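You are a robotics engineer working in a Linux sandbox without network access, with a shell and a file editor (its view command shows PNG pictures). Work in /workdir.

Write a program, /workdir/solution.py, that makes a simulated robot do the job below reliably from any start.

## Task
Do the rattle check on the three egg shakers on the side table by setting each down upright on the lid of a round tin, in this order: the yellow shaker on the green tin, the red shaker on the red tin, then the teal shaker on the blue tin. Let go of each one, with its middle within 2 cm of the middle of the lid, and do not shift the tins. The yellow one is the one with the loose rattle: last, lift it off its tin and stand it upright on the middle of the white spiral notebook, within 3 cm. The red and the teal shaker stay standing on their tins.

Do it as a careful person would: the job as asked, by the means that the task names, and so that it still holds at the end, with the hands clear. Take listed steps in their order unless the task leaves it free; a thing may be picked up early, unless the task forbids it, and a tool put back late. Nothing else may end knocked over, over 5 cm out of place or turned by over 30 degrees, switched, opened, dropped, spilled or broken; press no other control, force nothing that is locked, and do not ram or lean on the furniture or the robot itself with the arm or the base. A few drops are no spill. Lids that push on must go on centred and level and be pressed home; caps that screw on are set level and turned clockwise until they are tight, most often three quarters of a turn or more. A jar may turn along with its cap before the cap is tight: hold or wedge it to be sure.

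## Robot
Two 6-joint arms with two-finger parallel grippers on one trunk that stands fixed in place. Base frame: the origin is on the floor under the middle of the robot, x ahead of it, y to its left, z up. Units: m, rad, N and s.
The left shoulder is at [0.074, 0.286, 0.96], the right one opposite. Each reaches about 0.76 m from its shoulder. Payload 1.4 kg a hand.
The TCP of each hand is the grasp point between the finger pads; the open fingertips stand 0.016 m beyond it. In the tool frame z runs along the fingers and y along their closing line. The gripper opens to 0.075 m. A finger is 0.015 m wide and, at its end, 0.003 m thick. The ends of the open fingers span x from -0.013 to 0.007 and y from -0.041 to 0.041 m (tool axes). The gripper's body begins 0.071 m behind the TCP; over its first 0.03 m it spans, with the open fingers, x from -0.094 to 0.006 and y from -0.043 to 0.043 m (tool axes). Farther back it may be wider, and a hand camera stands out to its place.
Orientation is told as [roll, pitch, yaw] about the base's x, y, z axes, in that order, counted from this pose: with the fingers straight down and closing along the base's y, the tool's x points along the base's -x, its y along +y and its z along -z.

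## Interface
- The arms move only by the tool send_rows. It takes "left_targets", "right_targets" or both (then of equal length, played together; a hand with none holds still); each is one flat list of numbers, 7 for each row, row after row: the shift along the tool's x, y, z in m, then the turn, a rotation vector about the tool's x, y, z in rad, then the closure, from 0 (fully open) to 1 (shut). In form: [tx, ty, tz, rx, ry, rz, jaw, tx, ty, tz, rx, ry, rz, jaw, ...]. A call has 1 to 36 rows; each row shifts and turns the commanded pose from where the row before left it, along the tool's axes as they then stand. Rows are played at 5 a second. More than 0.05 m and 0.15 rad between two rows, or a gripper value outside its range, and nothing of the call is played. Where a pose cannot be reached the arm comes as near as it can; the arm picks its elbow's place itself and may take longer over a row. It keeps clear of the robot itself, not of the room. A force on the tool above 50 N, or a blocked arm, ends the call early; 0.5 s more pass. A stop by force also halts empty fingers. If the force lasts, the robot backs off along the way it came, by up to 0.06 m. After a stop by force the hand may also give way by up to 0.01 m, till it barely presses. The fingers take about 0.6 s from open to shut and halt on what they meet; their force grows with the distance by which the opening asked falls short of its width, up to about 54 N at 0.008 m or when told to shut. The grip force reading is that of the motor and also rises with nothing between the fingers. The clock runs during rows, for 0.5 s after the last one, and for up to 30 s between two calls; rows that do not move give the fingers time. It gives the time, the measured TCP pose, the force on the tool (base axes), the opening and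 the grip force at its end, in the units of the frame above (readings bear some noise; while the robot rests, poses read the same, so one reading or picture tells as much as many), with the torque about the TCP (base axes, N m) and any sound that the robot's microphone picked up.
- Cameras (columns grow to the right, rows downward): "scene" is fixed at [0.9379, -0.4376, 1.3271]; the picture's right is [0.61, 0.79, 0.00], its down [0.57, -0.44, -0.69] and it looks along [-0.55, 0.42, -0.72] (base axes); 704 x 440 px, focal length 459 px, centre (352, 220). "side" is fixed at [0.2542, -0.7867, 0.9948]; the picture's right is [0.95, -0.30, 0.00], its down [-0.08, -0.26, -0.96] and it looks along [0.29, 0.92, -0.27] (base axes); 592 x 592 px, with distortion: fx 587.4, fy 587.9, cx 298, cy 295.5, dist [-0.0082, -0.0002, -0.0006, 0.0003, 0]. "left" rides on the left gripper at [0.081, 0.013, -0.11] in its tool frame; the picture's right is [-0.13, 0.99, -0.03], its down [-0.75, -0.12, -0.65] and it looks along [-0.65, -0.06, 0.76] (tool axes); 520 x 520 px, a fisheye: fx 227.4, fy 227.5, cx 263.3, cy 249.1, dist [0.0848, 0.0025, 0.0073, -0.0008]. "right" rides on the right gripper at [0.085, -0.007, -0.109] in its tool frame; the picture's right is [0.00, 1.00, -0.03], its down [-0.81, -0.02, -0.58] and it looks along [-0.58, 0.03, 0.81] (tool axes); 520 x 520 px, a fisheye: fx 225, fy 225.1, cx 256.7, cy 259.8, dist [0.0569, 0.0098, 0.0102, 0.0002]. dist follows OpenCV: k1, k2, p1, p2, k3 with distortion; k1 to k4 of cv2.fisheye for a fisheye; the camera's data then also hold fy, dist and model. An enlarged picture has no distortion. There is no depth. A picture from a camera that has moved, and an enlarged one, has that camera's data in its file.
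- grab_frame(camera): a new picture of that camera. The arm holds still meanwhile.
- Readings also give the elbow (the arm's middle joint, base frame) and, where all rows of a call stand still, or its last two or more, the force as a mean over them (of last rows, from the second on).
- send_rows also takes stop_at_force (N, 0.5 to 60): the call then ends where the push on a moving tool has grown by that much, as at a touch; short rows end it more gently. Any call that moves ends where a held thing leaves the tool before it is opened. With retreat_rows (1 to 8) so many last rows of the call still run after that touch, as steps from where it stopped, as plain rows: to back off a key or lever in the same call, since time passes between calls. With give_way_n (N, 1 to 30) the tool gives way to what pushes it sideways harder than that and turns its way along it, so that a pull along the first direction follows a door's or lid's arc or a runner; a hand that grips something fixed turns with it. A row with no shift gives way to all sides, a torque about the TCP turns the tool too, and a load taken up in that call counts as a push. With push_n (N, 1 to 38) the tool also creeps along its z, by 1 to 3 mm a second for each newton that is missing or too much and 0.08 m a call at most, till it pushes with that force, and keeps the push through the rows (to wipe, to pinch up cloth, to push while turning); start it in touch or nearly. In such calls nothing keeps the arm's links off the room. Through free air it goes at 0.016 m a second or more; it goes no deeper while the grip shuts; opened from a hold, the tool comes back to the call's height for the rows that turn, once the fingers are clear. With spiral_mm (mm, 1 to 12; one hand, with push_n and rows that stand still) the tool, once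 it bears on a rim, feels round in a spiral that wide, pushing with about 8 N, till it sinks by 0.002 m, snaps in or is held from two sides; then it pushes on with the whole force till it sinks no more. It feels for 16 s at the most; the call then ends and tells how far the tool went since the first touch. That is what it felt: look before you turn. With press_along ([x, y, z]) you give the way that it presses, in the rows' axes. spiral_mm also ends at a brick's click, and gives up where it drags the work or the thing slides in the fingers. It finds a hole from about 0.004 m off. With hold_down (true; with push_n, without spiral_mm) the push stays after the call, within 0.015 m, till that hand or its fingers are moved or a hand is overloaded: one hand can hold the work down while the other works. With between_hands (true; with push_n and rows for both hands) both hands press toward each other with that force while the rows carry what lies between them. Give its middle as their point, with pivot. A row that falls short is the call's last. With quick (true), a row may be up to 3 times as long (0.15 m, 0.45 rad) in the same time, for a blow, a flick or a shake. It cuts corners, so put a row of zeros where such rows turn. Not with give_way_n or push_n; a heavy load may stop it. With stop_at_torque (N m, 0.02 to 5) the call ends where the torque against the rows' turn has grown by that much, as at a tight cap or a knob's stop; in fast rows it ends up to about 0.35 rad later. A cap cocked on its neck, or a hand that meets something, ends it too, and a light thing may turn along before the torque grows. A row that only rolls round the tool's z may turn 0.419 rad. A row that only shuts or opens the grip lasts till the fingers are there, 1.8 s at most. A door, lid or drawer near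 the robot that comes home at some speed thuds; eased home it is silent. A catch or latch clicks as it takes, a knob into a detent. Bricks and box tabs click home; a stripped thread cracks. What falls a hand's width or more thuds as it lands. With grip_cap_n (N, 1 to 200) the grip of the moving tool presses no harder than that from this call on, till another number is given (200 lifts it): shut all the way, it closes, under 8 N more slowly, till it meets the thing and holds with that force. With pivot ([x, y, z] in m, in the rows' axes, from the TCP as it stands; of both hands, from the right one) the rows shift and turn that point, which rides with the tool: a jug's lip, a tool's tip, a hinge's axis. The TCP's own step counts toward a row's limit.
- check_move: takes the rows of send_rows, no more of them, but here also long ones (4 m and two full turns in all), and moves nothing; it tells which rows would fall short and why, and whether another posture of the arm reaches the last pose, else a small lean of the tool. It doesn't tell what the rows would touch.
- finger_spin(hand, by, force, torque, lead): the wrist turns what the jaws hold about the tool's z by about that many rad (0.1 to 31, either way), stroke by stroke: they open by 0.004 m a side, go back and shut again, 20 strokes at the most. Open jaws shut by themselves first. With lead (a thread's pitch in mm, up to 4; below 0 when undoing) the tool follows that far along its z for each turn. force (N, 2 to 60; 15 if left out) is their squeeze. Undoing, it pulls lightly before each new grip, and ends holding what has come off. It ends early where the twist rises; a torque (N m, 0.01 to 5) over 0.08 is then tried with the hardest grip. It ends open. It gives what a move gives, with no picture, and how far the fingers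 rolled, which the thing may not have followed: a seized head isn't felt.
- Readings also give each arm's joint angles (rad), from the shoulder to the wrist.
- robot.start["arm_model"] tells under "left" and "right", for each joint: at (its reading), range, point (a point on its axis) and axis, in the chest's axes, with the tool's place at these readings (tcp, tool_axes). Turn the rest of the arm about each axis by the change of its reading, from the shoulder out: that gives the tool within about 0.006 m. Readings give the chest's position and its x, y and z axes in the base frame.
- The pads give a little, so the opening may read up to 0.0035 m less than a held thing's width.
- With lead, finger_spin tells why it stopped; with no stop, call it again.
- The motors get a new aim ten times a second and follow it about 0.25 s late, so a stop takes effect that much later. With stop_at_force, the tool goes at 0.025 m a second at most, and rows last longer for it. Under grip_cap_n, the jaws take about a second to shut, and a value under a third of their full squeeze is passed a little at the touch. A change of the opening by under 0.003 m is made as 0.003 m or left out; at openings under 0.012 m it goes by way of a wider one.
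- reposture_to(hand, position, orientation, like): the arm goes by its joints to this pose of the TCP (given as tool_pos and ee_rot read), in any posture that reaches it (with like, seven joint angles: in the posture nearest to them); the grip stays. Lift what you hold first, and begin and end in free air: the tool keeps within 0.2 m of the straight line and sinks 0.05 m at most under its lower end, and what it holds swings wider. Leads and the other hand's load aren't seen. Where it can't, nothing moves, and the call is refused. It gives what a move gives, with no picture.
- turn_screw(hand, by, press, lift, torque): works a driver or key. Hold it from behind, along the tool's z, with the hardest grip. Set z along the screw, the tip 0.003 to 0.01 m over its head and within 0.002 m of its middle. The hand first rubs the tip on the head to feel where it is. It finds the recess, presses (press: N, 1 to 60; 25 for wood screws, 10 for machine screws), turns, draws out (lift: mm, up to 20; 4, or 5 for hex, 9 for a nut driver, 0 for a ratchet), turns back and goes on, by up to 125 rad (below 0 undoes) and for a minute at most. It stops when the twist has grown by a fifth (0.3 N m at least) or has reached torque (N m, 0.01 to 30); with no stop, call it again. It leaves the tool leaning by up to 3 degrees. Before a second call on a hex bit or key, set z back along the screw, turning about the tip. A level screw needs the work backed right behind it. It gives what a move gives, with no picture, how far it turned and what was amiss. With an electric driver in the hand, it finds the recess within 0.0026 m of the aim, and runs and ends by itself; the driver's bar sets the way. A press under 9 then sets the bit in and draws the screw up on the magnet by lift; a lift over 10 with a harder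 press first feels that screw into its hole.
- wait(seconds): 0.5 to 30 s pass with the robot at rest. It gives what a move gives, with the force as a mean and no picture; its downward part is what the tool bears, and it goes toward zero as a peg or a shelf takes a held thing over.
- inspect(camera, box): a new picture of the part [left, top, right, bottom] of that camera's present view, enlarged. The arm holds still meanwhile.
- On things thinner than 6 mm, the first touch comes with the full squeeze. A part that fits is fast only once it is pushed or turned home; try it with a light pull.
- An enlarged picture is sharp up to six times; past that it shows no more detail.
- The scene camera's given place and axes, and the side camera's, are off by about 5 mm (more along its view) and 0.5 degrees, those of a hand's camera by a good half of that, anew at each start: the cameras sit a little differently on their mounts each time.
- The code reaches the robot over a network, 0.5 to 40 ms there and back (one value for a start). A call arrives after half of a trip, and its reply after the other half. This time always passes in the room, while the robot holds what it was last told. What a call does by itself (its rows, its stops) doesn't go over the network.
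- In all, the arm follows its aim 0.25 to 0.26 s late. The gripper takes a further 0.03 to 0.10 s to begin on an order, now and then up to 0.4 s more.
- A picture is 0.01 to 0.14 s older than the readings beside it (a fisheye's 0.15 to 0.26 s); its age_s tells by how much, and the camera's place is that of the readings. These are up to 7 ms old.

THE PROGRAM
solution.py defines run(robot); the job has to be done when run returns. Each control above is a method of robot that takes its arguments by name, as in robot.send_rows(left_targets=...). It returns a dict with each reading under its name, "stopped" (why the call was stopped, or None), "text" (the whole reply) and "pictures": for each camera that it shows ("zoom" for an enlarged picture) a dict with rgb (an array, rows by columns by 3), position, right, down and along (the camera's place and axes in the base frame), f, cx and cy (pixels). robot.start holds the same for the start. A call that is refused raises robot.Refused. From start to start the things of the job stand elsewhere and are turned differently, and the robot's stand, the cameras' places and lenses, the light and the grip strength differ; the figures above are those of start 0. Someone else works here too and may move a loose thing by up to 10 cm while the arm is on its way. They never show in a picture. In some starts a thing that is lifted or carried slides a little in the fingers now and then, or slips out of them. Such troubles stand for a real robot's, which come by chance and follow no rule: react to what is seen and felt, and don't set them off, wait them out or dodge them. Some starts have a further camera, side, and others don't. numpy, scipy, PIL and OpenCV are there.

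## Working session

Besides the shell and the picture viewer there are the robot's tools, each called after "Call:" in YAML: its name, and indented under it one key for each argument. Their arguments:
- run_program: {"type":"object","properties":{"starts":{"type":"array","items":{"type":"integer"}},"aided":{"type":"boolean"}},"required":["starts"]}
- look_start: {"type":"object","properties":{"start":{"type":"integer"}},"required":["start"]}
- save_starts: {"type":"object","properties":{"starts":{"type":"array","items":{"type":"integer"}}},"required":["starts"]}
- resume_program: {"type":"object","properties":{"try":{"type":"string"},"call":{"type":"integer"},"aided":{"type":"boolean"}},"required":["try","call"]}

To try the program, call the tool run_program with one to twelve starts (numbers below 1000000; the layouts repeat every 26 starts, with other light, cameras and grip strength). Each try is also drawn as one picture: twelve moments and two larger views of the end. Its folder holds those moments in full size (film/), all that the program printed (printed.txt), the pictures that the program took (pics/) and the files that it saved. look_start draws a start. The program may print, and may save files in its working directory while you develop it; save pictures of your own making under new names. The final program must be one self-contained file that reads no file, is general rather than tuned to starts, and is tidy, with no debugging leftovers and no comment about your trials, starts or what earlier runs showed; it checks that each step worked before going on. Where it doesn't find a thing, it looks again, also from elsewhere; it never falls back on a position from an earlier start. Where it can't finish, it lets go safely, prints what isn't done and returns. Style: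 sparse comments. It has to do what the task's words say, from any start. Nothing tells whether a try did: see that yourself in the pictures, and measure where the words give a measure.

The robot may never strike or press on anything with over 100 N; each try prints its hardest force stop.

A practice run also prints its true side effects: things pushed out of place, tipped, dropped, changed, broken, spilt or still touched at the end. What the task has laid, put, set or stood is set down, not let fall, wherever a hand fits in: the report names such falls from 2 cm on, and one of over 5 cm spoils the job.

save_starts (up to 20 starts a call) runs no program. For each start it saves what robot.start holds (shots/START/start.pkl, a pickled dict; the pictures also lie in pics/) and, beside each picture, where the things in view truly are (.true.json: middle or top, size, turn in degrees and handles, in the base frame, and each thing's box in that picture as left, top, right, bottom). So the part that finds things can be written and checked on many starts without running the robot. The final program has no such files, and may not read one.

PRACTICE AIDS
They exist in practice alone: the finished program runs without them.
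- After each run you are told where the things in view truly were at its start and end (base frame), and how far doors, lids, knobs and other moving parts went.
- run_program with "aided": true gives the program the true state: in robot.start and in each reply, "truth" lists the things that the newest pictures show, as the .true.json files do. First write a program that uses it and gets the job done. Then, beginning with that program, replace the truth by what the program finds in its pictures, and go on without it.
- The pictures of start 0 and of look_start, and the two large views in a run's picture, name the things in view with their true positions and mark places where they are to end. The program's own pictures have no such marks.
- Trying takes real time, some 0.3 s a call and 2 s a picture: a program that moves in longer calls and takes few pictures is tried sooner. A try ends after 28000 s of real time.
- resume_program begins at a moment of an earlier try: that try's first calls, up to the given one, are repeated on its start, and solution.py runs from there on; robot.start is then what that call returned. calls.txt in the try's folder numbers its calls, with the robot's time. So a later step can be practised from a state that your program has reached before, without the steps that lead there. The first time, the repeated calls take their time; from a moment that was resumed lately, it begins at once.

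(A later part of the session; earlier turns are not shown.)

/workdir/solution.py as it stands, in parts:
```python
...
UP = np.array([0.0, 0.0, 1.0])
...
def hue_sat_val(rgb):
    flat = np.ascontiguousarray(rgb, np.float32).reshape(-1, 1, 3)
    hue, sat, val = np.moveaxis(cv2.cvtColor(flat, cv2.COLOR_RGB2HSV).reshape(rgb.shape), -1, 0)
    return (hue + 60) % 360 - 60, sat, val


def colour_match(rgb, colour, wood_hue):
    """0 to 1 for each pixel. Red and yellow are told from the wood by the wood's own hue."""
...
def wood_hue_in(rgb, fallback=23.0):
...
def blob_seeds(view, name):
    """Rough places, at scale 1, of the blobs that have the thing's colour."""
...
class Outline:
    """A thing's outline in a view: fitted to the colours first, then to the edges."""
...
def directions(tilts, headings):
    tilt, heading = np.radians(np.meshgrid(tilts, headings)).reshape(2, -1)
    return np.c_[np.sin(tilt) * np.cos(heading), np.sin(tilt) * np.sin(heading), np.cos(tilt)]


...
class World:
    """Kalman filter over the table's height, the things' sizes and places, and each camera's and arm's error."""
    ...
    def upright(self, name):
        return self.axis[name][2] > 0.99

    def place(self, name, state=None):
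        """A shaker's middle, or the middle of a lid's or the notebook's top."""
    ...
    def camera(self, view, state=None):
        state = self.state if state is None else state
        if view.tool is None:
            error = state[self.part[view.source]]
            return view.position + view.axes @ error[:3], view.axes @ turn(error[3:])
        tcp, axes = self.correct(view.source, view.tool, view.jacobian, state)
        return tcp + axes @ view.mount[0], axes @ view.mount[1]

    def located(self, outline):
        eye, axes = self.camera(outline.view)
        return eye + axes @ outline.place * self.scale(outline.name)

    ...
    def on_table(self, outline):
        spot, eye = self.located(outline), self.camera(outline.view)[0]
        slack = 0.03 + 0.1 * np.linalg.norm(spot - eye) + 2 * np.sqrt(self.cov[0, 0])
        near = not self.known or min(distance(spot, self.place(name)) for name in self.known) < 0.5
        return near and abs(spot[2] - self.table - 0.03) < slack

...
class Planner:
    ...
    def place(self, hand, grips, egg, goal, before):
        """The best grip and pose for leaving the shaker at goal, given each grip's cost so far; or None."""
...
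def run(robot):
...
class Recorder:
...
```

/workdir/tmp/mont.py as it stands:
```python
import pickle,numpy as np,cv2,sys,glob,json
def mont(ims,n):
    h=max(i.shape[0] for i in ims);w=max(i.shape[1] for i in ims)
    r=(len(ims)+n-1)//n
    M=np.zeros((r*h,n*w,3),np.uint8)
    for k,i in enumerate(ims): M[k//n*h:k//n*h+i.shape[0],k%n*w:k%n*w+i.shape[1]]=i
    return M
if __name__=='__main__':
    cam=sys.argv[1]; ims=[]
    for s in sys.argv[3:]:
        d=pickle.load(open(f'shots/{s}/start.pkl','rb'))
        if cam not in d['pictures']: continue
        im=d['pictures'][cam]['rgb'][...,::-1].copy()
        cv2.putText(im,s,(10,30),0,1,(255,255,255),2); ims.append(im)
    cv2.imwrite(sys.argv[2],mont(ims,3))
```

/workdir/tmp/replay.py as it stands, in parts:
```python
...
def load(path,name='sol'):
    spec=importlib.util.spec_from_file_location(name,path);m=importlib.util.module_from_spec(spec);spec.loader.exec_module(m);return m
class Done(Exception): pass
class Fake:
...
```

View /workdir/runs/014_start5/film.png

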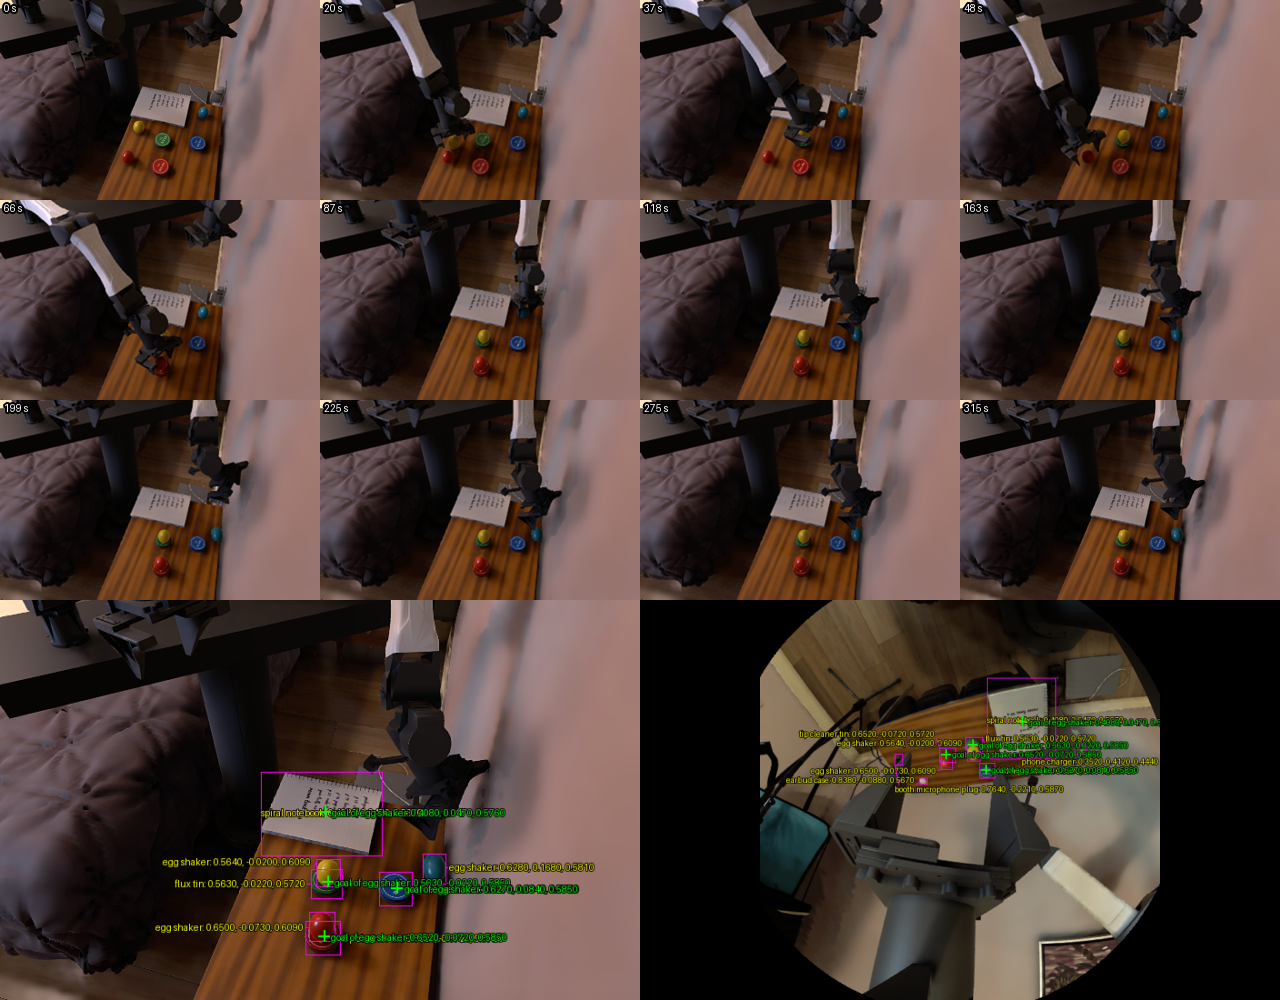

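```bash
cd /workdir && ls runs/014_start7/pics | sed -n 1,400p | grep png | tr '\n' ' ' | cut -c1-3000; cat tmp/m.py; cat tmp/replay.py
```

```text
000_left.png 000_right.png 000_scene.png 000_side.png 003_right.png 005_right.png 007_right.png 010_right.png 012_right.png 014_right.png 017_right.png 019_right.png 025_right.png 027_right.png 030_right.png 032_right.png 034_right.png 037_right.png 039_right.png 041_right.png 044_right.png 050_zoom.png 051_zoom.png 052_right.png 055_scene.png 056_side.png 057_right.png 060_zoom.png 061_zoom.png 062_right.png 066_scene.png 067_side.png 068_left.png 071_zoom.png 072_zoom.png 073_left.png 076_scene.png 077_side.png 078_left.png 082_right.png 085_zoom.png 086_zoom.png 087_right.png 090_right.png 092_right.png 094_right.png 097_right.png 099_right.png 101_zoom.png 102_zoom.png 103_right.png 107_right.png 109_right.png 111_right.png 114_right.png 116_right.png 118_right.png 121_right.png 123_right.png 125_right.png 132_right.png 134_right.png 136_right.png 137_zoom.png 139_zoom.png 140_right.png 144_right.png 146_right.png 148_right.png 150_zoom.png 151_zoom.png 152_right.png 156_right.png 158_right.png 160_right.png 162_right.png 164_right.png 167_right.png 169_right.png 171_right.png 176_right.png 179_right.png 181_right.png 182_zoom.png 183_zoom.png 184_right.png 187_scene.png 188_side.png 189_right.png 191_zoom.png 192_zoom.png 193_right.png 197_scene.png 198_side.png 199_left.png 201_zoom.png 202_zoom.png 203_left.png 205_scene.png 206_side.png 207_left.png 210_zoom.png 211_zoom.png 212_right.png 
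import sys,cv2,numpy as np
sys.path.insert(0,'/workdir/tmp')
from mont import mont
# m.py out ncols height files
out,n,h=sys.argv[1],int(sys.argv[2]),int(sys.argv[3]); ims=[]
for f in sys.argv[4:]:
    im=cv2.imread(f); im=cv2.resize(im,(int(im.shape[1]*h/im.shape[0]),h),interpolation=cv2.INTER_AREA if h<im.shape[0] else cv2.INTER_CUBIC)
    cv2.putText(im,f.split('/')[-1][:-4],(5,15),0,0.5,(0,255,255),1); ims.append(im)
cv2.imwrite(out,mont(ims,n))
"""Replays a run with its own solution.py; collects each hand-camera sighting as a sample."""
import sys,pickle,importlib.util,os,numpy as np
def load(path,name='sol'):
    spec=importlib.util.spec_from_file_location(name,path);m=importlib.util.module_from_spec(spec);spec.loader.exec_module(m);return m
class Done(Exception): pass
class Fake:
    class Refused(Exception): pass
    def __init__(s,d):
        s.start,s.calls=pickle.load(open(d+'/rec.pkl','rb'));s.i=0
    def __getattr__(s,name):
        def call(**kw):
            if s.i>=len(s.calls) or s.calls[s.i][0]!=name: raise Done()
            s.i+=1;return s.calls[s.i-1][2]
        return call
def samples(d):
    f=d+'/samples.pkl'
    if os.path.exists(f): return pickle.load(open(f,'rb'))
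    S=load(d+'/solution.py');S.NOSIDE=False;S.Recorder.close=lambda s:None
    robot=Fake(d);out=[]
    def add(job,view):
        w=job.world;eye,axes=w.camera(view)
        j=max(i for i in range(robot.i) if view.source in (robot.calls[i][2].get('pictures') or {}))
        things={n:((w.place(n)-eye)@axes/w.state[1 if n in S.EGGS else 2],w.axis.get(n,S.UP)@axes) for n in w.known-{S.BOOK}}
        if w.held:
            e,a=job.hand.mount;things[w.held]=((job.grip.middle-e)@a/w.egg_scale,job.grip.axis@a)
        out.append(dict(run=d,call=j+1,side=view.source,pic=robot.calls[j][2]['pictures'][view.source],truth=robot.calls[j][2].get('truth'),things=things,up=S.UP@axes,held=w.held,cam=(eye,axes),mount=view.mount,scale=w.state[1:3].copy(),rests=dict(w.rests_on),width=job.hand.width,table=w.table,tool=view.tool))
    last={}
    v0=S.Hand.view
    def view(self,p=None):
        last['v']=v0(self,p);return last['v']
    S.Hand.view=view
    l0=S.Job.look
    def look(self,*a,**k):
        try: return l0(self,*a,**k)
        finally: add(self,last['v'])
    S.Job.look=look
    import io,contextlib
    try:
        with contextlib.redirect_stdout(io.StringIO()): S.run(robot)
    except Done: print('diverged',d,robot.i)
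    pickle.dump(out,open(f,'wb'));return out
```

```bash
cd /workdir/runs/014_start7/pics && python3 /workdir/tmp/m.py /workdir/tmp/v.png 4 360 050_zoom.png 051_zoom.png 052_right.png 062_right.png 144_right.png 148_right.png 160_right.png 164_right.png 182_zoom.png 183_zoom.png 184_right.png 193_right.png
```

```text
(no output)
```

View /workdir/tmp/v.png

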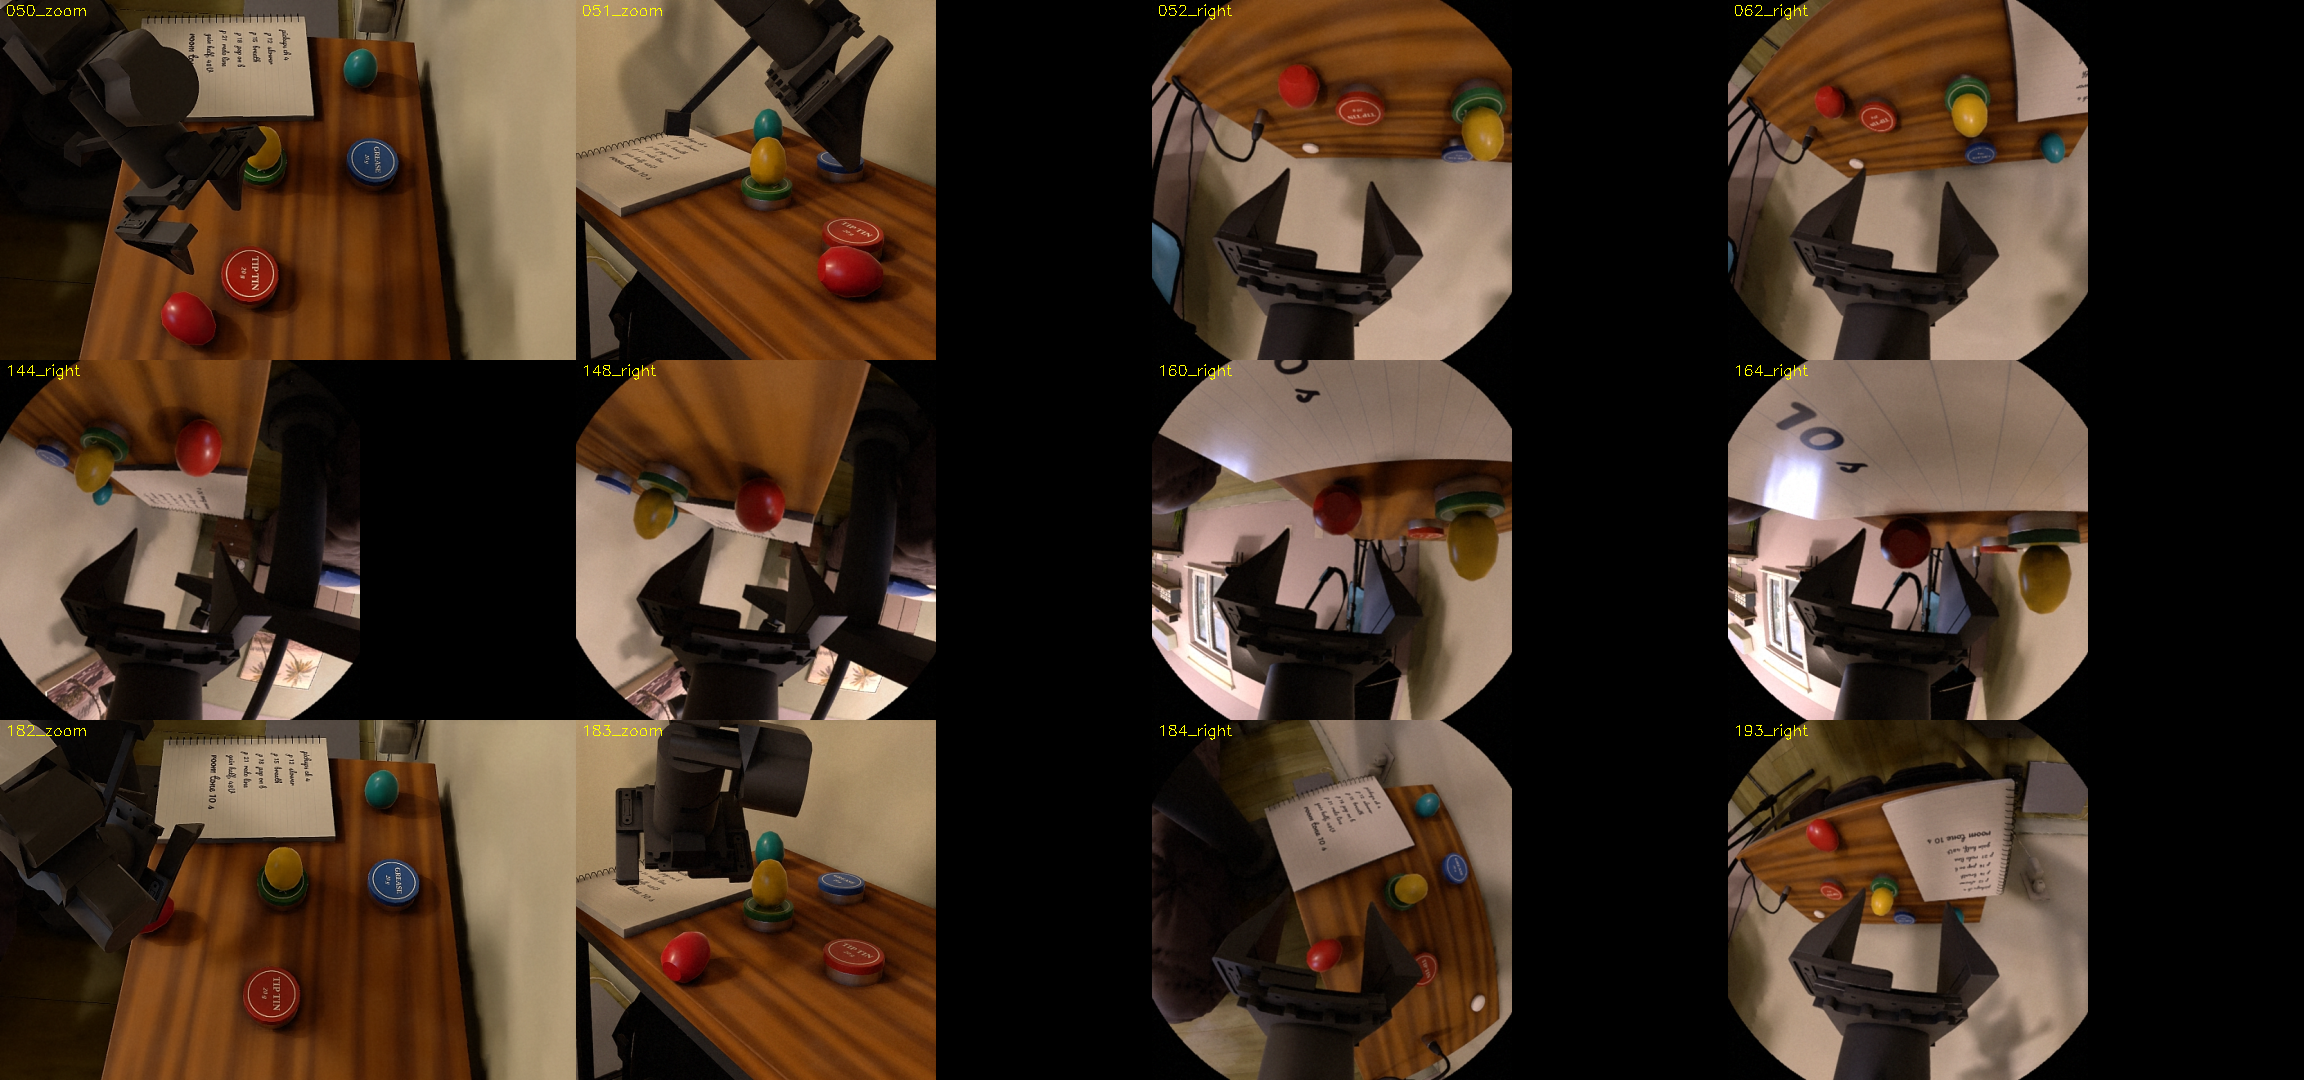

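```bash
cd /workdir && python3 - <<'E'
import pickle
s,c=pickle.load(open('runs/014_start7/rec.pkl','rb'))
for i in (42,116,156):
    print(c[i][0],c[i][1])
    for t in c[i][2]['truth']:
        if t['name']=='egg shaker' and t['tilt']>5: print(t)
E
cat > tmp/why.py <<'E'
"""why.py run call_from call_to egg : replays and prints the outlines tried for the egg."""
import sys;sys.path.insert(0,'/workdir/tmp')
from replay import *
d='/workdir/runs/'+sys.argv[1];a,b=int(sys.argv[2]),int(sys.argv[3]);egg=sys.argv[4]+' shaker'
S=load(d+'/solution.py');S.NOSIDE=False;S.DROP=0;S.Recorder.close=lambda s:None
robot=Fake(d)
f0=S.World.find_axis
def fa(self,views,name):
    if robot.i>b: raise Done()
    if name==egg and robot.i>=a:
        for v in views:
            eye,axes=self.camera(v);print(robot.i,v.source)
            for seed in S.blob_seeds(v,egg):
                os_=[S.Outline(v,egg,seed,S.UP@axes,ax@axes) for ax in [*S.directions([90],range(0,180,45)),S.UP]]
                o=max(os_,key=lambda o:o.merit)
                if o.merit>0.5: print('   ',self.located(o).round(3),'sup %.2f match %.2f pur %.2f ring %.2f col %s clear %s likely %s ontable %s wood %.1f px %.2f'%(o.support,o.match,o.purity,o.ring,o.right_colour,o.clear,o.likely,self.on_table(o),o.wood_hue,o.pixel*1000))
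    return f0(self,views,name)
S.World.find_axis=fa
try: S.run(robot)
except Done: pass
E
python3 tmp/why.py 014_start7 40 64 red
```

```text
grab_frame {'camera': 'right'}
{'name': 'egg shaker', 'centre': [0.694, -0.171, 0.629], 'size': [0.045, 0.045, 0.058], 'yaw': -113.0, 'tilt': 99, 'foot_top_z': [0.598, 0.66]}
grab_frame {'camera': 'right'}
{'name': 'egg shaker', 'centre': [0.512, -0.082, 0.629], 'size': [0.045, 0.045, 0.058], 'yaw': 84.0, 'tilt': 99, 'foot_top_z': [0.599, 0.659]}
grab_frame {'camera': 'right'}
{'name': 'egg shaker', 'centre': [0.529, -0.142, 0.631], 'size': [0.045, 0.045, 0.058], 'yaw': -18.0, 'tilt': 78, 'foot_top_z': [0.599, 0.662]}
43 scene
    [ 0.77  -0.155  0.869] sup 0.39 match 0.56 pur 0.88 ring 0.99 col True clear False likely False ontable False wood 26.7 px 0.56
    [ 0.686 -0.175  0.638] sup 0.56 match 0.52 pur 0.98 ring 0.00 col True clear False likely True ontable True wood 26.4 px 0.79
    [ 0.685 -0.174  0.636] sup 0.56 match 0.53 pur 0.98 ring 0.00 col True clear False likely True ontable True wood 26.4 px 0.80
    [ 0.743 -0.131  0.775] sup 0.49 match 0.45 pur 0.92 ring 0.99 col True clear False likely False ontable False wood 26.9 px 0.67
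    [ 0.316  0.832 -0.767] sup 0.41 match 0.25 pur 0.33 ring 0.00 col True clear False likely False ontable False wood 22.2 px 2.73
    [ 0.311  0.151 -0.012] sup 0.37 match 0.36 pur 0.66 ring 0.00 col False clear False likely False ontable False wood 27.2 px 1.77
43 side
    [ 0.684 -0.288  0.707] sup 0.42 match 0.47 pur 0.96 ring 0.09 col True clear False likely False ontable True wood 26.3 px 0.42
    [ 0.688 -0.18   0.632] sup 0.79 match 0.45 pur 0.99 ring 0.05 col True clear False likely True ontable True wood 26.2 px 0.52
43 right
    [ 0.691 -0.166  0.629] sup 0.56 match 0.45 pur 0.98 ring 0.05 col True clear False likely True ontable True wood 27.6 px 0.78
    [ 0.689 -0.093  0.626] sup 0.56 match 0.52 pur 0.99 ring 0.98 col True clear False likely False ontable True wood 27.7 px 0.86
    [ 0.69  -0.092  0.626] sup 0.57 match 0.43 pur 0.99 ring 0.98 col True clear False likely False ontable True wood 27.6 px 0.86
    [ 0.674 -0.163  0.645] sup 0.50 match 0.51 pur 0.88 ring 0.05 col True clear False likely True ontable True wood 27.7 px 0.69
    [0.831 0.568 0.055] sup 0.54 match 0.32 pur 0.42 ring 0.00 col False clear False likely False ontable False wood 24.6 px 3.61
47 scene
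    [ 0.728 -0.122  0.751] sup 0.59 match 0.51 pur 0.97 ring 0.98 col True clear False likely False ontable False wood 26.5 px 1.23
    [ 0.725 -0.12   0.738] sup 0.62 match 0.51 pur 0.97 ring 0.98 col True clear False likely False ontable False wood 26.7 px 1.26
    [ 0.677 -0.171  0.611] sup 0.79 match 0.52 pur 0.98 ring 0.04 col True clear False likely True ontable True wood 26.5 px 1.44
    [ 0.677 -0.172  0.614] sup 0.80 match 0.53 pur 0.98 ring 0.03 col True clear False likely True ontable True wood 26.5 px 1.44
    [ 0.075 -0.435  0.08 ] sup 0.46 match 0.26 pur 0.93 ring 0.31 col True clear False likely False ontable False wood 26.0 px 2.54
    [ 0.076 -0.435  0.082] sup 0.46 match 0.27 pur 0.93 ring 0.31 col True clear False likely False ontable False wood 26.0 px 2.54
    [ 0.074 -0.535 -0.184] sup 0.47 match 0.31 pur 0.93 ring 0.14 col True clear False likely False ontable False wood 33.3 px 2.81
    [-0.08  -0.589 -0.453] sup 0.42 match 0.31 pur 0.96 ring 0.22 col True clear False likely False ontable False wood 26.0 px 3.29
    [-0.056 -0.327 -0.167] sup 0.37 match 0.29 pur 0.72 ring 0.42 col True clear False likely False ontable False wood 26.0 px 3.18
    [-0.064 -0.327 -0.178] sup 0.36 match 0.30 pur 0.73 ring 0.41 col True clear False likely False ontable False wood 26.0 px 3.21
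    [-0.382 -0.083  0.273] sup 0.62 match 0.33 pur 0.80 ring 0.17 col True clear False likely False ontable False wood 26.0 px 3.07
    [ 0.332  0.774 -0.683] sup 0.66 match 0.25 pur 0.39 ring 0.00 col True clear False likely False ontable False wood 22.0 px 4.59
    [-0.263  0.221  0.456] sup 0.62 match 0.35 pur 0.91 ring 0.00 col False clear False likely False ontable False wood 34.9 px 2.97
    [-0.35   0.255  0.364] sup 0.56 match 0.32 pur 0.91 ring 0.29 col False clear False likely False ontable False wood 31.5 px 3.23
    [-0.892 -0.157 -0.19 ] sup 0.55 match 0.30 pur 0.79 ring 0.00 col False clear False likely False ontable False wood 26.0 px 4.17
47 side
    [ 0.684 -0.35   0.742] sup 0.42 match 0.53 pur 0.96 ring 0.05 col True clear False likely False ontable False wood 28.1 px 0.51
    [ 0.684 -0.351  0.742] sup 0.41 match 0.55 pur 0.96 ring 0.05 col True clear False likely False ontable False wood 28.1 px 0.51
    [ 0.774  2.046 -0.194] sup 0.55 match 0.30 pur 0.41 ring 0.00 col False clear False likely False ontable False wood 25.7 px 3.81
47 right
    [ 0.667 -0.104  0.639] sup 0.57 match 0.59 pur 0.97 ring 0.98 col True clear False likely False ontable True wood 27.6 px 0.99
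    [ 0.716 -0.176  0.595] sup 0.67 match 0.48 pur 1.00 ring 0.08 col True clear False likely True ontable True wood 27.5 px 1.18
    [ 0.687 -0.17   0.626] sup 0.56 match 0.58 pur 1.00 ring 0.08 col True clear False likely True ontable True wood 27.6 px 1.02
51 scene
    [ 0.759 -0.137  0.829] sup 0.34 match 0.51 pur 0.84 ring 0.99 col True clear False likely False ontable False wood 27.0 px 0.61
    [ 0.671 -0.17   0.597] sup 0.63 match 0.52 pur 0.98 ring 0.00 col True clear False likely True ontable True wood 26.5 px 0.84
    [ 0.679 -0.172  0.618] sup 0.61 match 0.54 pur 0.98 ring 0.00 col True clear False likely True ontable True wood 26.6 px 0.81
    [-1.644  0.225 -1.398] sup 0.41 match 0.27 pur 0.69 ring 0.43 col True clear False likely False ontable False wood 26.8 px 4.11
51 side
    [ 0.684 -0.352  0.743] sup 0.33 match 0.54 pur 0.94 ring 0.00 col True clear False likely False ontable False wood 26.4 px 0.35
    [ 0.688 -0.176  0.629] sup 0.78 match 0.45 pur 0.99 ring 0.04 col True clear False likely True ontable True wood 26.3 px 0.53
    [ 0.822  2.975 -0.568] sup 0.60 match 0.35 pur 0.69 ring 0.00 col False clear False likely False ontable False wood 24.2 px 3.51
51 right
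    [ 0.677 -0.091  0.63 ] sup 0.76 match 0.70 pur 0.99 ring 0.98 col True clear False likely False ontable True wood 27.8 px 1.06
    [ 0.704 -0.183  0.608] sup 0.76 match 0.51 pur 1.00 ring 0.06 col True clear False likely True ontable True wood 27.4 px 1.17
    [ 0.676 -0.163  0.633] sup 0.66 match 0.50 pur 0.99 ring 0.06 col True clear False likely True ontable True wood 27.3 px 1.02
    [1.014 0.519 0.136] sup 0.55 match 0.28 pur 0.47 ring 0.00 col False clear False likely False ontable False wood 27.8 px 4.11
56 scene
    [ 0.719 -0.115  0.719] sup 0.78 match 0.51 pur 0.98 ring 0.98 col True clear False likely False ontable True wood 24.8 px 1.30
    [ 0.676 -0.171  0.611] sup 0.76 match 0.53 pur 0.98 ring 0.02 col True clear False likely True ontable True wood 26.5 px 1.44
    [ 0.677 -0.172  0.612] sup 0.75 match 0.53 pur 0.98 ring 0.02 col True clear False likely True ontable True wood 26.5 px 1.44
    [ 0.413 -0.354  0.528] sup 0.25 match 0.26 pur 0.82 ring 0.00 col True clear False likely False ontable True wood 31.0 px 1.63
    [ 0.291 -0.372  0.328] sup 0.33 match 0.29 pur 0.83 ring 0.00 col True clear False likely False ontable False wood 25.6 px 2.03
    [ 0.033 -0.54  -0.247] sup 0.54 match 0.33 pur 0.96 ring 0.35 col True clear False likely False ontable False wood 31.7 px 2.93
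    [ 0.04  -0.537 -0.235] sup 0.55 match 0.32 pur 0.96 ring 0.34 col True clear False likely False ontable False wood 31.5 px 2.91
    [-0.12  -0.321 -0.248] sup 0.34 match 0.27 pur 0.77 ring 0.57 col True clear False likely False ontable False wood 25.6 px 3.37
    [-0.17  -0.324 -0.328] sup 0.35 match 0.28 pur 0.78 ring 0.59 col True clear False likely False ontable False wood 25.6 px 3.54
    [ 0.796 -0.289  1.2  ] sup 0.25 match 0.28 pur 0.67 ring 0.00 col True clear False likely False ontable False wood 27.0 px 0.33
    [ 0.762 -0.148  0.839] sup 0.53 match 0.51 pur 0.95 ring 0.98 col True clear False likely False ontable False wood 25.4 px 1.04
    [-0.58  -0.341 -0.984] sup 0.38 match 0.26 pur 0.82 ring 0.59 col True clear False likely False ontable False wood 25.6 px 4.91
56 side
    [ 0.689 -0.189  0.664] sup 0.48 match 0.44 pur 0.99 ring 0.98 col True clear False likely False ontable True wood 28.0 px 0.74
    [ 0.684 -0.357  0.747] sup 0.34 match 0.56 pur 0.96 ring 0.06 col True clear False likely False ontable False wood 27.8 px 0.50
    [0.208 1.048 0.67 ] sup 0.52 match 0.30 pur 0.50 ring 0.00 col False clear False likely False ontable False wood 27.9 px 2.49
56 left
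    [ 0.669 -0.093  0.645] sup 0.63 match 0.48 pur 0.88 ring 0.90 col True clear False likely False ontable True wood 25.6 px 1.34
    [ 0.756 -0.108  0.602] sup 0.71 match 0.48 pur 0.99 ring 0.91 col True clear False likely False ontable True wood 25.0 px 1.77
    [ 0.683 -0.175  0.646] sup 0.70 match 0.60 pur 1.00 ring 0.02 col True clear False likely True ontable True wood 25.7 px 1.57
    [ 0.106 -1.422 -0.395] sup 0.57 match 0.39 pur 0.82 ring 0.00 col False clear False likely False ontable False wood 20.3 px 6.28
    [ 0.097 -1.461 -0.427] sup 0.57 match 0.34 pur 0.85 ring 0.00 col False clear False likely False ontable False wood 20.5 px 6.45
    [ 0.522 -0.079  0.724] sup 0.36 match 0.25 pur 0.36 ring 0.07 col False clear False likely False ontable False wood 25.9 px 0.62
    [ 0.236 -0.845  0.235] sup 0.37 match 0.26 pur 0.37 ring 0.00 col False clear False likely False ontable False wood 19.4 px 3.41
    [0.728 0.002 0.478] sup 0.34 match 0.26 pur 0.15 ring 0.00 col False clear False likely False ontable False wood 25.6 px 1.75
60 scene
    [ 0.725 -0.126  0.738] sup 0.54 match 0.51 pur 0.93 ring 1.00 col True clear False likely False ontable False wood 25.5 px 0.72
    [ 0.753 -0.144  0.816] sup 0.37 match 0.54 pur 0.95 ring 0.99 col True clear False likely False ontable False wood 26.1 px 0.63
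    [ 0.678 -0.175  0.612] sup 0.64 match 0.54 pur 0.98 ring 0.00 col True clear False likely True ontable True wood 26.5 px 0.83
    [ 0.679 -0.175  0.615] sup 0.67 match 0.54 pur 0.98 ring 0.00 col True clear False likely True ontable True wood 26.5 px 0.83
    [-1.312  0.157 -1.056] sup 0.47 match 0.34 pur 0.86 ring 0.38 col False clear False likely False ontable False wood 26.1 px 3.63
60 side
    [ 0.685 -0.341  0.737] sup 0.43 match 0.53 pur 0.95 ring 0.07 col True clear False likely False ontable False wood 26.1 px 0.37
    [ 0.69  -0.18   0.632] sup 0.78 match 0.45 pur 0.99 ring 0.05 col True clear False likely True ontable True wood 25.9 px 0.53
60 left
    [ 0.654 -0.073  0.642] sup 0.56 match 0.39 pur 0.86 ring 0.87 col True clear False likely False ontable True wood 25.6 px 1.22
    [ 0.653 -0.072  0.643] sup 0.54 match 0.39 pur 0.84 ring 0.87 col True clear False likely False ontable True wood 25.2 px 1.21
    [ 0.673 -0.157  0.638] sup 0.77 match 0.60 pur 1.00 ring 0.00 col True clear True likely True ontable True wood 25.4 px 1.51
    [ 0.539 -0.031  0.724] sup 0.40 match 0.10 pur 0.38 ring 0.00 col False clear False likely False ontable False wood 25.7 px 0.56
64 scene
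    [ 0.723 -0.12   0.722] sup 0.77 match 0.51 pur 0.99 ring 0.99 col True clear False likely False ontable True wood 25.3 px 1.29
    [ 0.68  -0.176  0.617] sup 0.77 match 0.51 pur 0.98 ring 0.02 col True clear False likely True ontable True wood 26.5 px 1.43
    [ 0.678 -0.175  0.611] sup 0.80 match 0.52 pur 0.98 ring 0.02 col True clear False likely True ontable True wood 26.4 px 1.44
    [ 0.176 -0.501  0.01 ] sup 0.50 match 0.32 pur 0.91 ring 0.28 col True clear False likely False ontable False wood 30.6 px 2.48
    [ 0.181 -0.5    0.017] sup 0.50 match 0.32 pur 0.90 ring 0.28 col True clear False likely False ontable False wood 25.9 px 2.46
    [ 0.799 -0.292  1.201] sup 0.33 match 0.29 pur 0.63 ring 0.00 col True clear False likely False ontable False wood 25.7 px 0.32
    [ 0.723 -0.12   0.723] sup 0.75 match 0.51 pur 0.99 ring 0.99 col True clear False likely False ontable True wood 25.5 px 1.29
    [-0.181 -0.079  0.432] sup 0.39 match 0.26 pur 0.82 ring 0.00 col True clear False likely False ontable False wood 25.9 px 2.65
    [0.611 0.281 0.295] sup 0.41 match 0.26 pur 0.27 ring 0.00 col False clear False likely False ontable False wood 24.3 px 2.40
    [ 0.49   0.516 -0.177] sup 0.45 match 0.33 pur 0.33 ring 0.31 col False clear False likely False ontable False wood 22.8 px 3.45
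    [-0.203  0.192  0.494] sup 0.63 match 0.43 pur 0.92 ring 0.00 col False clear False likely False ontable False wood 35.4 px 2.84
    [-0.202  0.192  0.495] sup 0.64 match 0.38 pur 0.92 ring 0.00 col False clear False likely False ontable False wood 34.5 px 2.83
64 side
    [ 0.687 -0.35   0.741] sup 0.50 match 0.57 pur 0.97 ring 0.05 col True clear False likely False ontable False wood 28.2 px 0.51
    [ 0.687 -0.351  0.741] sup 0.49 match 0.58 pur 0.97 ring 0.07 col True clear False likely False ontable False wood 27.9 px 0.51
    [0.767 1.482 0.04 ] sup 0.53 match 0.32 pur 0.58 ring 0.00 col False clear False likely False ontable False wood 27.0 px 3.03
    [ 0.808  2.153 -0.238] sup 0.51 match 0.32 pur 0.40 ring 0.00 col False clear False likely False ontable False wood 25.2 px 3.95
    [ 0.428  2.605 -0.611] sup 0.37 match 0.26 pur 0.42 ring 0.00 col False clear False likely False ontable False wood 25.0 px 4.81
64 left
    [ 0.592 -0.007  0.728] sup 0.34 match 0.23 pur 0.48 ring 0.00 col True clear False likely False ontable False wood 25.0 px 0.69
    [ 0.69  -0.176  0.627] sup 0.76 match 0.63 pur 1.00 ring 0.23 col True clear True likely True ontable True wood 24.7 px 1.67
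    [0.586 0.001 0.737] sup 0.28 match 0.30 pur 0.40 ring 0.08 col True clear False likely False ontable False wood 24.8 px 0.64
    [ 0.705 -0.111  0.608] sup 0.70 match 0.38 pur 0.99 ring 0.93 col True clear False likely False ontable True wood 25.3 px 1.56
```

```bash
cd /workdir && ls tmp | tr '\n' ' '; python3 - <<'E'
import sys;sys.path.insert(0,'tmp')
from replay import *
import cv2
S=load('solution.py')
ims=[]
for f in ['050_zoom','051_zoom','052_right','184_right']:
    rgb=cv2.GaussianBlur(cv2.imread(f'runs/014_start7/pics/{f}.png')[...,::-1].astype(np.float32),(0,0),0.7)
    h,s,v=S.hue_sat_val(rgb);w=S.wood_hue_in(rgb);print(f,w,rgb.shape)
    m=S.colour_match(rgb,'red',w)
    a=cv2.applyColorMap(np.clip((h+15)*255/50,0,255).astype(np.uint8),cv2.COLORMAP_JET)
    im=np.vstack([a,np.dstack([m*255]*3).astype(np.uint8)])
    ims.append(cv2.resize(im,(int(im.shape[1]*800/im.shape[0]),800),interpolation=cv2.INTER_AREA))
cv2.imwrite('tmp/v.png',np.hstack(ims))
E
```

```text
a.png arm.py att.py b.png build.sh calls.py chk.py col.py dbg.py ed.py ev1.py ev2.py ev3.py ev4.py ev5.py ev6.py ev7.py ev8.py ev9.py fing.py fing2.py handov.py held.py kin.py kp.py lag.pkl lag.py lag2.py m.py mont.py old.py ov.py p1.txt p2.txt plans.py press.py probe1.py probe2.py probe3.py probe_lib.py prof.py prof2.py replay.py rows.pkl slip.py src_v1 src_v2 src_v3 truth.py v.png why.py 050_zoom 26.246597290039062 (440, 704, 3)
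051_zoom 26.172515869140625 (592, 592, 3)
052_right 27.68360137939453 (520, 520, 3)
184_right 26.939697265625 (520, 520, 3)
```

View /workdir/tmp/v.png

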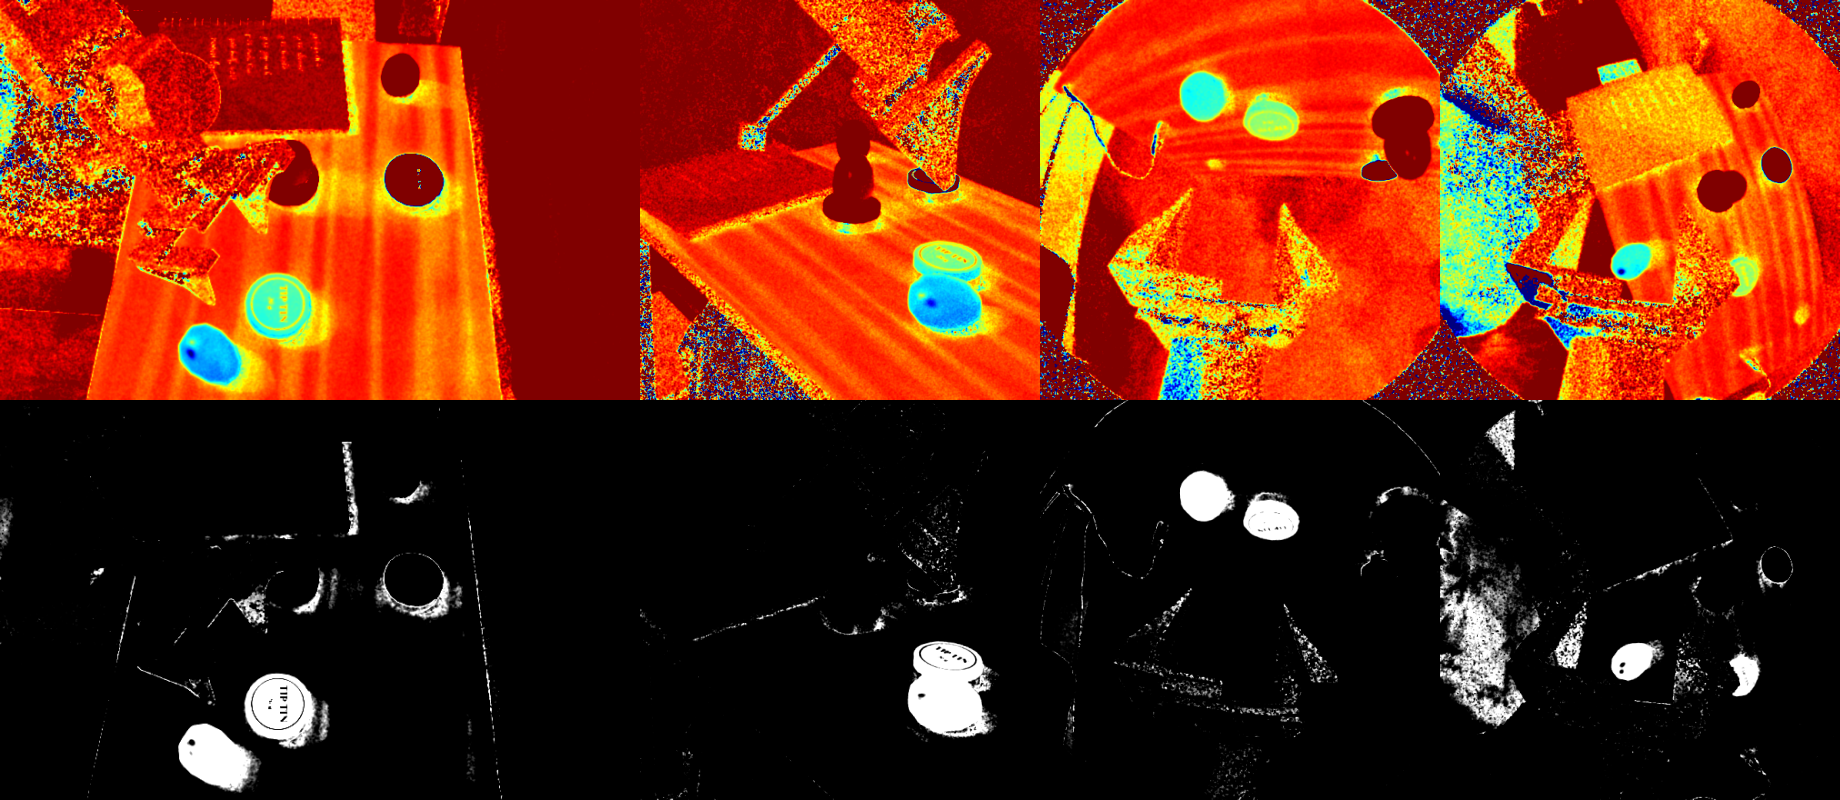

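```bash
cd /workdir && ls runs/*/samples.pkl | wc -l; ls runs | tr '\n' ' '; cat tmp/ev9.py; cat tmp/ov.py; cat tmp/plans.py; ls shots | tr '\n' ' '
```

```text
27
003_start0 004_start0 005_start0 006_start1 007_start0 007_start2 007_start3 007_start4 007_start5 007_start6 008_start1 008_start2 008_start3 008_start4 008_start5 008_start6 008_start7 008_start8 009_start10 009_start11 009_start12 009_start13 009_start14 009_start15 009_start16 009_start17 009_start18 009_start19 009_start20 009_start8 010_start11 011_start12 012_start11 012_start12 012_start21 012_start22 012_start23 012_start24 012_start25 013_start10 013_start12 013_start24 013_start25 014_start1 014_start2 014_start3 014_start4 014_start5 014_start7 """Feeds recorded hand pictures to a world; prediction error of the nearest thing."""
import sys,glob,numpy as np,os
os.environ['OMP_NUM_THREADS']='1'
sys.path.insert(0,'/workdir/tmp')
from replay import *
from multiprocessing import Pool
S=load(sys.argv[1]);S.NOSIDE=False;S.cv2.setNumThreads(1)
exec(sys.argv[2])
def one(d):
    job=S.Job(S.Recorder(Fake(d)));w=job.world;job.take_in(job.fixed+[h.first_view for h in job.hands]);out=[];last={}
    for s in samples(d):
        h=job.hands[s['side']=='right'];v=h.view(s['pic'])
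        if w.held and not s['held']:
            n=w.held;eye,ax=w.camera(v);w.state[w.part[n]]=(eye+ax@s['things'][n][0]*w.egg_scale)[:2];w.rests_on[n]=s['rests'][n];w.loosen(n,0.006)
        w.held=s['held'];st=w.state.copy();kn=set(w.known);S.NOTES.clear();w.observe([v])
        way=np.linalg.norm(v.tool[0]-last.get(h.side,9));last[h.side]=v.tool[0]
        c=[o for o in w.seen.values() if o.name in kn and o.far<0.25]
        if c:
            n=min(c,key=lambda o:np.linalg.norm(w.place(o.name)-h.pose[0])).name
            e0,a0=w.camera(v,st);e1,a1=w.camera(v)
            T=[t for t in s['truth'] if 'size' in t and t['name'].endswith('shaker' if n in S.EGGS else 'tin')]
            err=min([S.distance(np.array(t['centre']),w.place(n)) for t in T]+[1])
            out.append([way,1000*np.linalg.norm((w.place(n,st)-e0)@a0-(w.place(n)-e1)@a1),np.degrees(np.linalg.norm(S.rotvec(a0.T@a1))),err*1000,len(S.NOTES),len(w.seen)])
    return out
with Pool(4) as p: X=np.array(sum(p.map(one,sorted(sum([glob.glob('runs/'+a+'*') for a in sys.argv[3:]],[]))),[]))
np.set_printoptions(precision=1);X=X[X[:,1]<35]
for t,m in(('first',X[:,0]>5),('long',(X[:,0]>.11)&(X[:,0]<5)),('short',X[:,0]<.04)): print(t,m.sum(),'mm',np.percentile(X[m,1],[50,90,99]),'deg',np.percentile(X[m,2],[50,90,99]),end=' | ')
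print('world',np.percentile(X[:,3],[50,90]),'misfits %.2f seen %.2f'%(X[:,4].mean(),X[:,5].mean()))
import sys,cv2,numpy as np
sys.path.insert(0,'/workdir/tmp')
from replay import *
from mont import mont
S=load('/workdir/solution.py','cur')
def tile(s,name=None,size=300,o=None,text=''):
    if name is None: name=min(S.EGGS,key=lambda n:np.linalg.norm(s['things'][n][0]-(-s['mount'][0])@s['mount'][1]))
    v=S.View(s['pic'],s['side']);seed,axis=s['things'][name]
    if o is None: o=S.Outline(v,name,seed,s['up'],axis)
    px=v.pixels(o.lift(o.points));c=v.pixels(seed);r=max(np.ptp(px,axis=0).max()*0.9,20)
    k=size/2/r;M=np.array([[k,0,size/2-k*c[0]],[0,k,size/2-k*c[1]]])
    im=cv2.warpAffine(np.ascontiguousarray(s['pic']['rgb'][...,::-1]),M,(size,size),flags=cv2.INTER_CUBIC)
    for p in px: cv2.circle(im,tuple(np.rint((M@np.r_[p,1])).astype(int).tolist()),1,(255,255,255),-1)
    cv2.putText(im,f"{s['run'][5:].replace('start','')}:{s['call']} s{o.support:.2f} m{o.match:.2f} p{o.purity:.2f} c{int(o.right_colour)} r{o.ring:.1f}",(2,12),0,0.42,(0,255,255) if o.likely else (255,0,255),1)
    cv2.putText(im,text,(2,size-6),0,0.42,(0,255,255),1)
    return im
if __name__=='__main__':
    ims=[]
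    for a in sys.argv[1:]:
        d,cs=a.split(':');ss=samples('runs/'+d)
        for c in cs.split(','):
            ims.append(tile(min(ss,key=lambda s:abs(s['call']-int(c)))))
    cv2.imwrite('tmp/a.png',mont(ims,4))
import sys,pickle,glob,time,copy,numpy as np
sys.path.insert(0,'/workdir/tmp')
from replay import *
S=load('/workdir/solution.py','cur');S.NOSIDE=False;S.report=lambda *a:None
class R:
    class Refused(Exception): pass
    def __init__(s,n): s.start=pickle.load(open(f'shots/{n}/start.pkl','rb'))
    def __getattr__(s,n): raise Done()
def mk(n):
    job=S.Job(R(n));job.survey()
    for h in job.hands:
        def follow(aims,speed,h=h): h.read=h.aim=aims[-1];return True
        h.follow=follow
    return job
def do(job,egg,sup):
    w=job.world;o=''
    for k in range(6):
        if job.stands(egg,sup): return o,True
        S.NOTES.clear();t=time.process_time();m=job.planner.plan(egg,S.Goal(sup,None,S.UP));t=time.process_time()-t
        if m is None: return o+f' NOPLAN {t:.0f}s',False
        tl=lambda R:np.degrees(np.arccos(-R[2,2]))*-np.sign(R[2,0])
        o+=f" [{m.hand.side[0]} {S.NOTES[-1].split('plans')[1].replace('np.float64','').replace('(','').replace(')','').replace(' ','')} {tl(m.pick[1]):.0f}>{tl(m.place[1]):.0f}{'' if m.goal.spot is None else 'S' if m.goal.axis[2]>.9 else 'L'} {t:.0f}s"
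        try:
            job.use(m.hand,[m.pick,m.place]);job.go((m.pick[0]+S.APPROACH*S.UP,m.pick[1]));m.hand.travel([m.pick],1)
            w.held=egg;job.grip=m.grip
            job.go((m.place[0]+S.UP*job.planner.hover(m.hand,m.place,egg),m.place[1]));m.hand.travel([m.place],1)
        except S.Setback as e: o+=' NOROUTE';m.hand.travel([m.place],1);job.hand=m.hand
        o+=' r'+'/'.join('%.0f'%float(n.split()[1]) for n in S.NOTES if 'route' in n)+']'
        w.put(egg,job.planner.middle(m.goal),m.goal.axis,m.goal.support);job.grip=None;job.withdraw()
    return o,False
if __name__=='__main__':
  mode=sys.argv[1]
  for n in map(int,sys.argv[2:]):
    try: job=mk(n)
    except (Done,FileNotFoundError): print(n,'needs more views');continue
    if mode=='n': print(n,''.join(do(job,*s)[0] for s in S.STEPS),flush=True);continue
    rng=np.random.default_rng(n+int(mode));w=job.world
    for egg,sup in S.STEPS:
        for _ in range(200):
            a,b=w.place(egg),w.place(sup);p=a+(b-a)*rng.uniform(0,0.6)+rng.normal(0,0.04,3);p[2]=w.table+0.022
            on=w.support_at(p)
            if on==S.BOOK and w.book_gap(p)<-0.02: break
            if job.planner.gaps(p[None],[egg])[0]>0.0215 and S.distance(w.wood,p).min()<0.02: break
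        w.put(egg,p,S.directions(99,rng.uniform(0,360))[0],on)
        o,ok=do(job,egg,sup);print(n,egg[0],on[0],p.round(2),o,flush=True)
        w.put(egg,w.place(sup),S.UP,sup)
0 1 10 11 12 13 14 15 16 17 18 19 2 20 21 22 23 24 25 26 27 28 29 3 30 31 32 33 34 4 5 6 7 8 
```

```bash
cd /workdir && cat > tmp/lying.py <<'E'
"""Collects all views given to find_axis, with the final camera estimate and the true state."""
import sys,glob;sys.path.insert(0,'/workdir/tmp')
from replay import *
def collect(d):
    f=d+'/lying.pkl'
    if os.path.exists(f): return pickle.load(open(f,'rb'))
    S=load(d+'/solution.py');S.NOSIDE=False;S.DROP=0;S.Recorder.close=lambda s:None;S.cv2.setNumThreads(1)
    robot=Fake(d);out=[];o0=S.World.observe
    def ob(self,views,doubted=()):
        names=[e for e in S.EGGS if e!=self.held and (e in doubted or not self.upright(e))]
        o0(self,views,doubted)
        for e in names:
            for v in views:
                j=max(i for i in range(robot.i) if robot.calls[i][1].get('camera')==v.source)
                T=[t for t in robot.calls[j][2].get('truth') or [] if t['name']=='egg shaker']
                t=max(T,key=lambda t:(t['tilt']>10)-np.linalg.norm(t['centre']-self.place(e)),default=None)
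                out.append(dict(run=d.split('/')[-1],call=j+1,source=v.source,pic=list(robot.calls[j][2]['pictures'].values())[0],egg=e,cam=self.camera(v),place=self.place(e),seen=e in self.seen,axis=self.axis[e],scale=self.egg_scale,truth=t,table=self.table))
    S.World.observe=ob
    try: S.run(robot)
    except Done: print('diverged',d,robot.i)
    pickle.dump(out,open(f,'wb'));return out
if __name__=='__main__':
    from multiprocessing import Pool
    with Pool(2) as p: R=p.map(collect,sorted(sum([glob.glob('/workdir/runs/'+a+'*') for a in sys.argv[1:]],[])),1)
    print([len(r) for r in R])
E
OMP_NUM_THREADS=1 python3 tmp/lying.py 014
python3 - <<'E'
import json,glob
for n in range(0,35):
    try: T=json.load(open(glob.glob(f'/workdir/shots/{n}/pics/*scene.true.json')[0]))
    except IndexError: continue
    T=T if isinstance(T,list) else list(T.values())[0]
    print([t['size'] for t in T if t['name']=='egg shaker'][:1],end=' ')
E
```

```text
Stopped: the red shaker is not to be seen
Not done: the red shaker on the red tin
Not done: the teal shaker on the blue tin
Not done: the yellow shaker on the notebook
Stopped: the teal shaker is no longer as it was
Not done: the teal shaker on the blue tin
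Not done: the yellow shaker on the notebook
[22, 14, 2, 2, 66, 73]Traceback (most recent call last):
  File "<stdin>", line 6, in <module>
TypeError: 'float' object is not iterable
```

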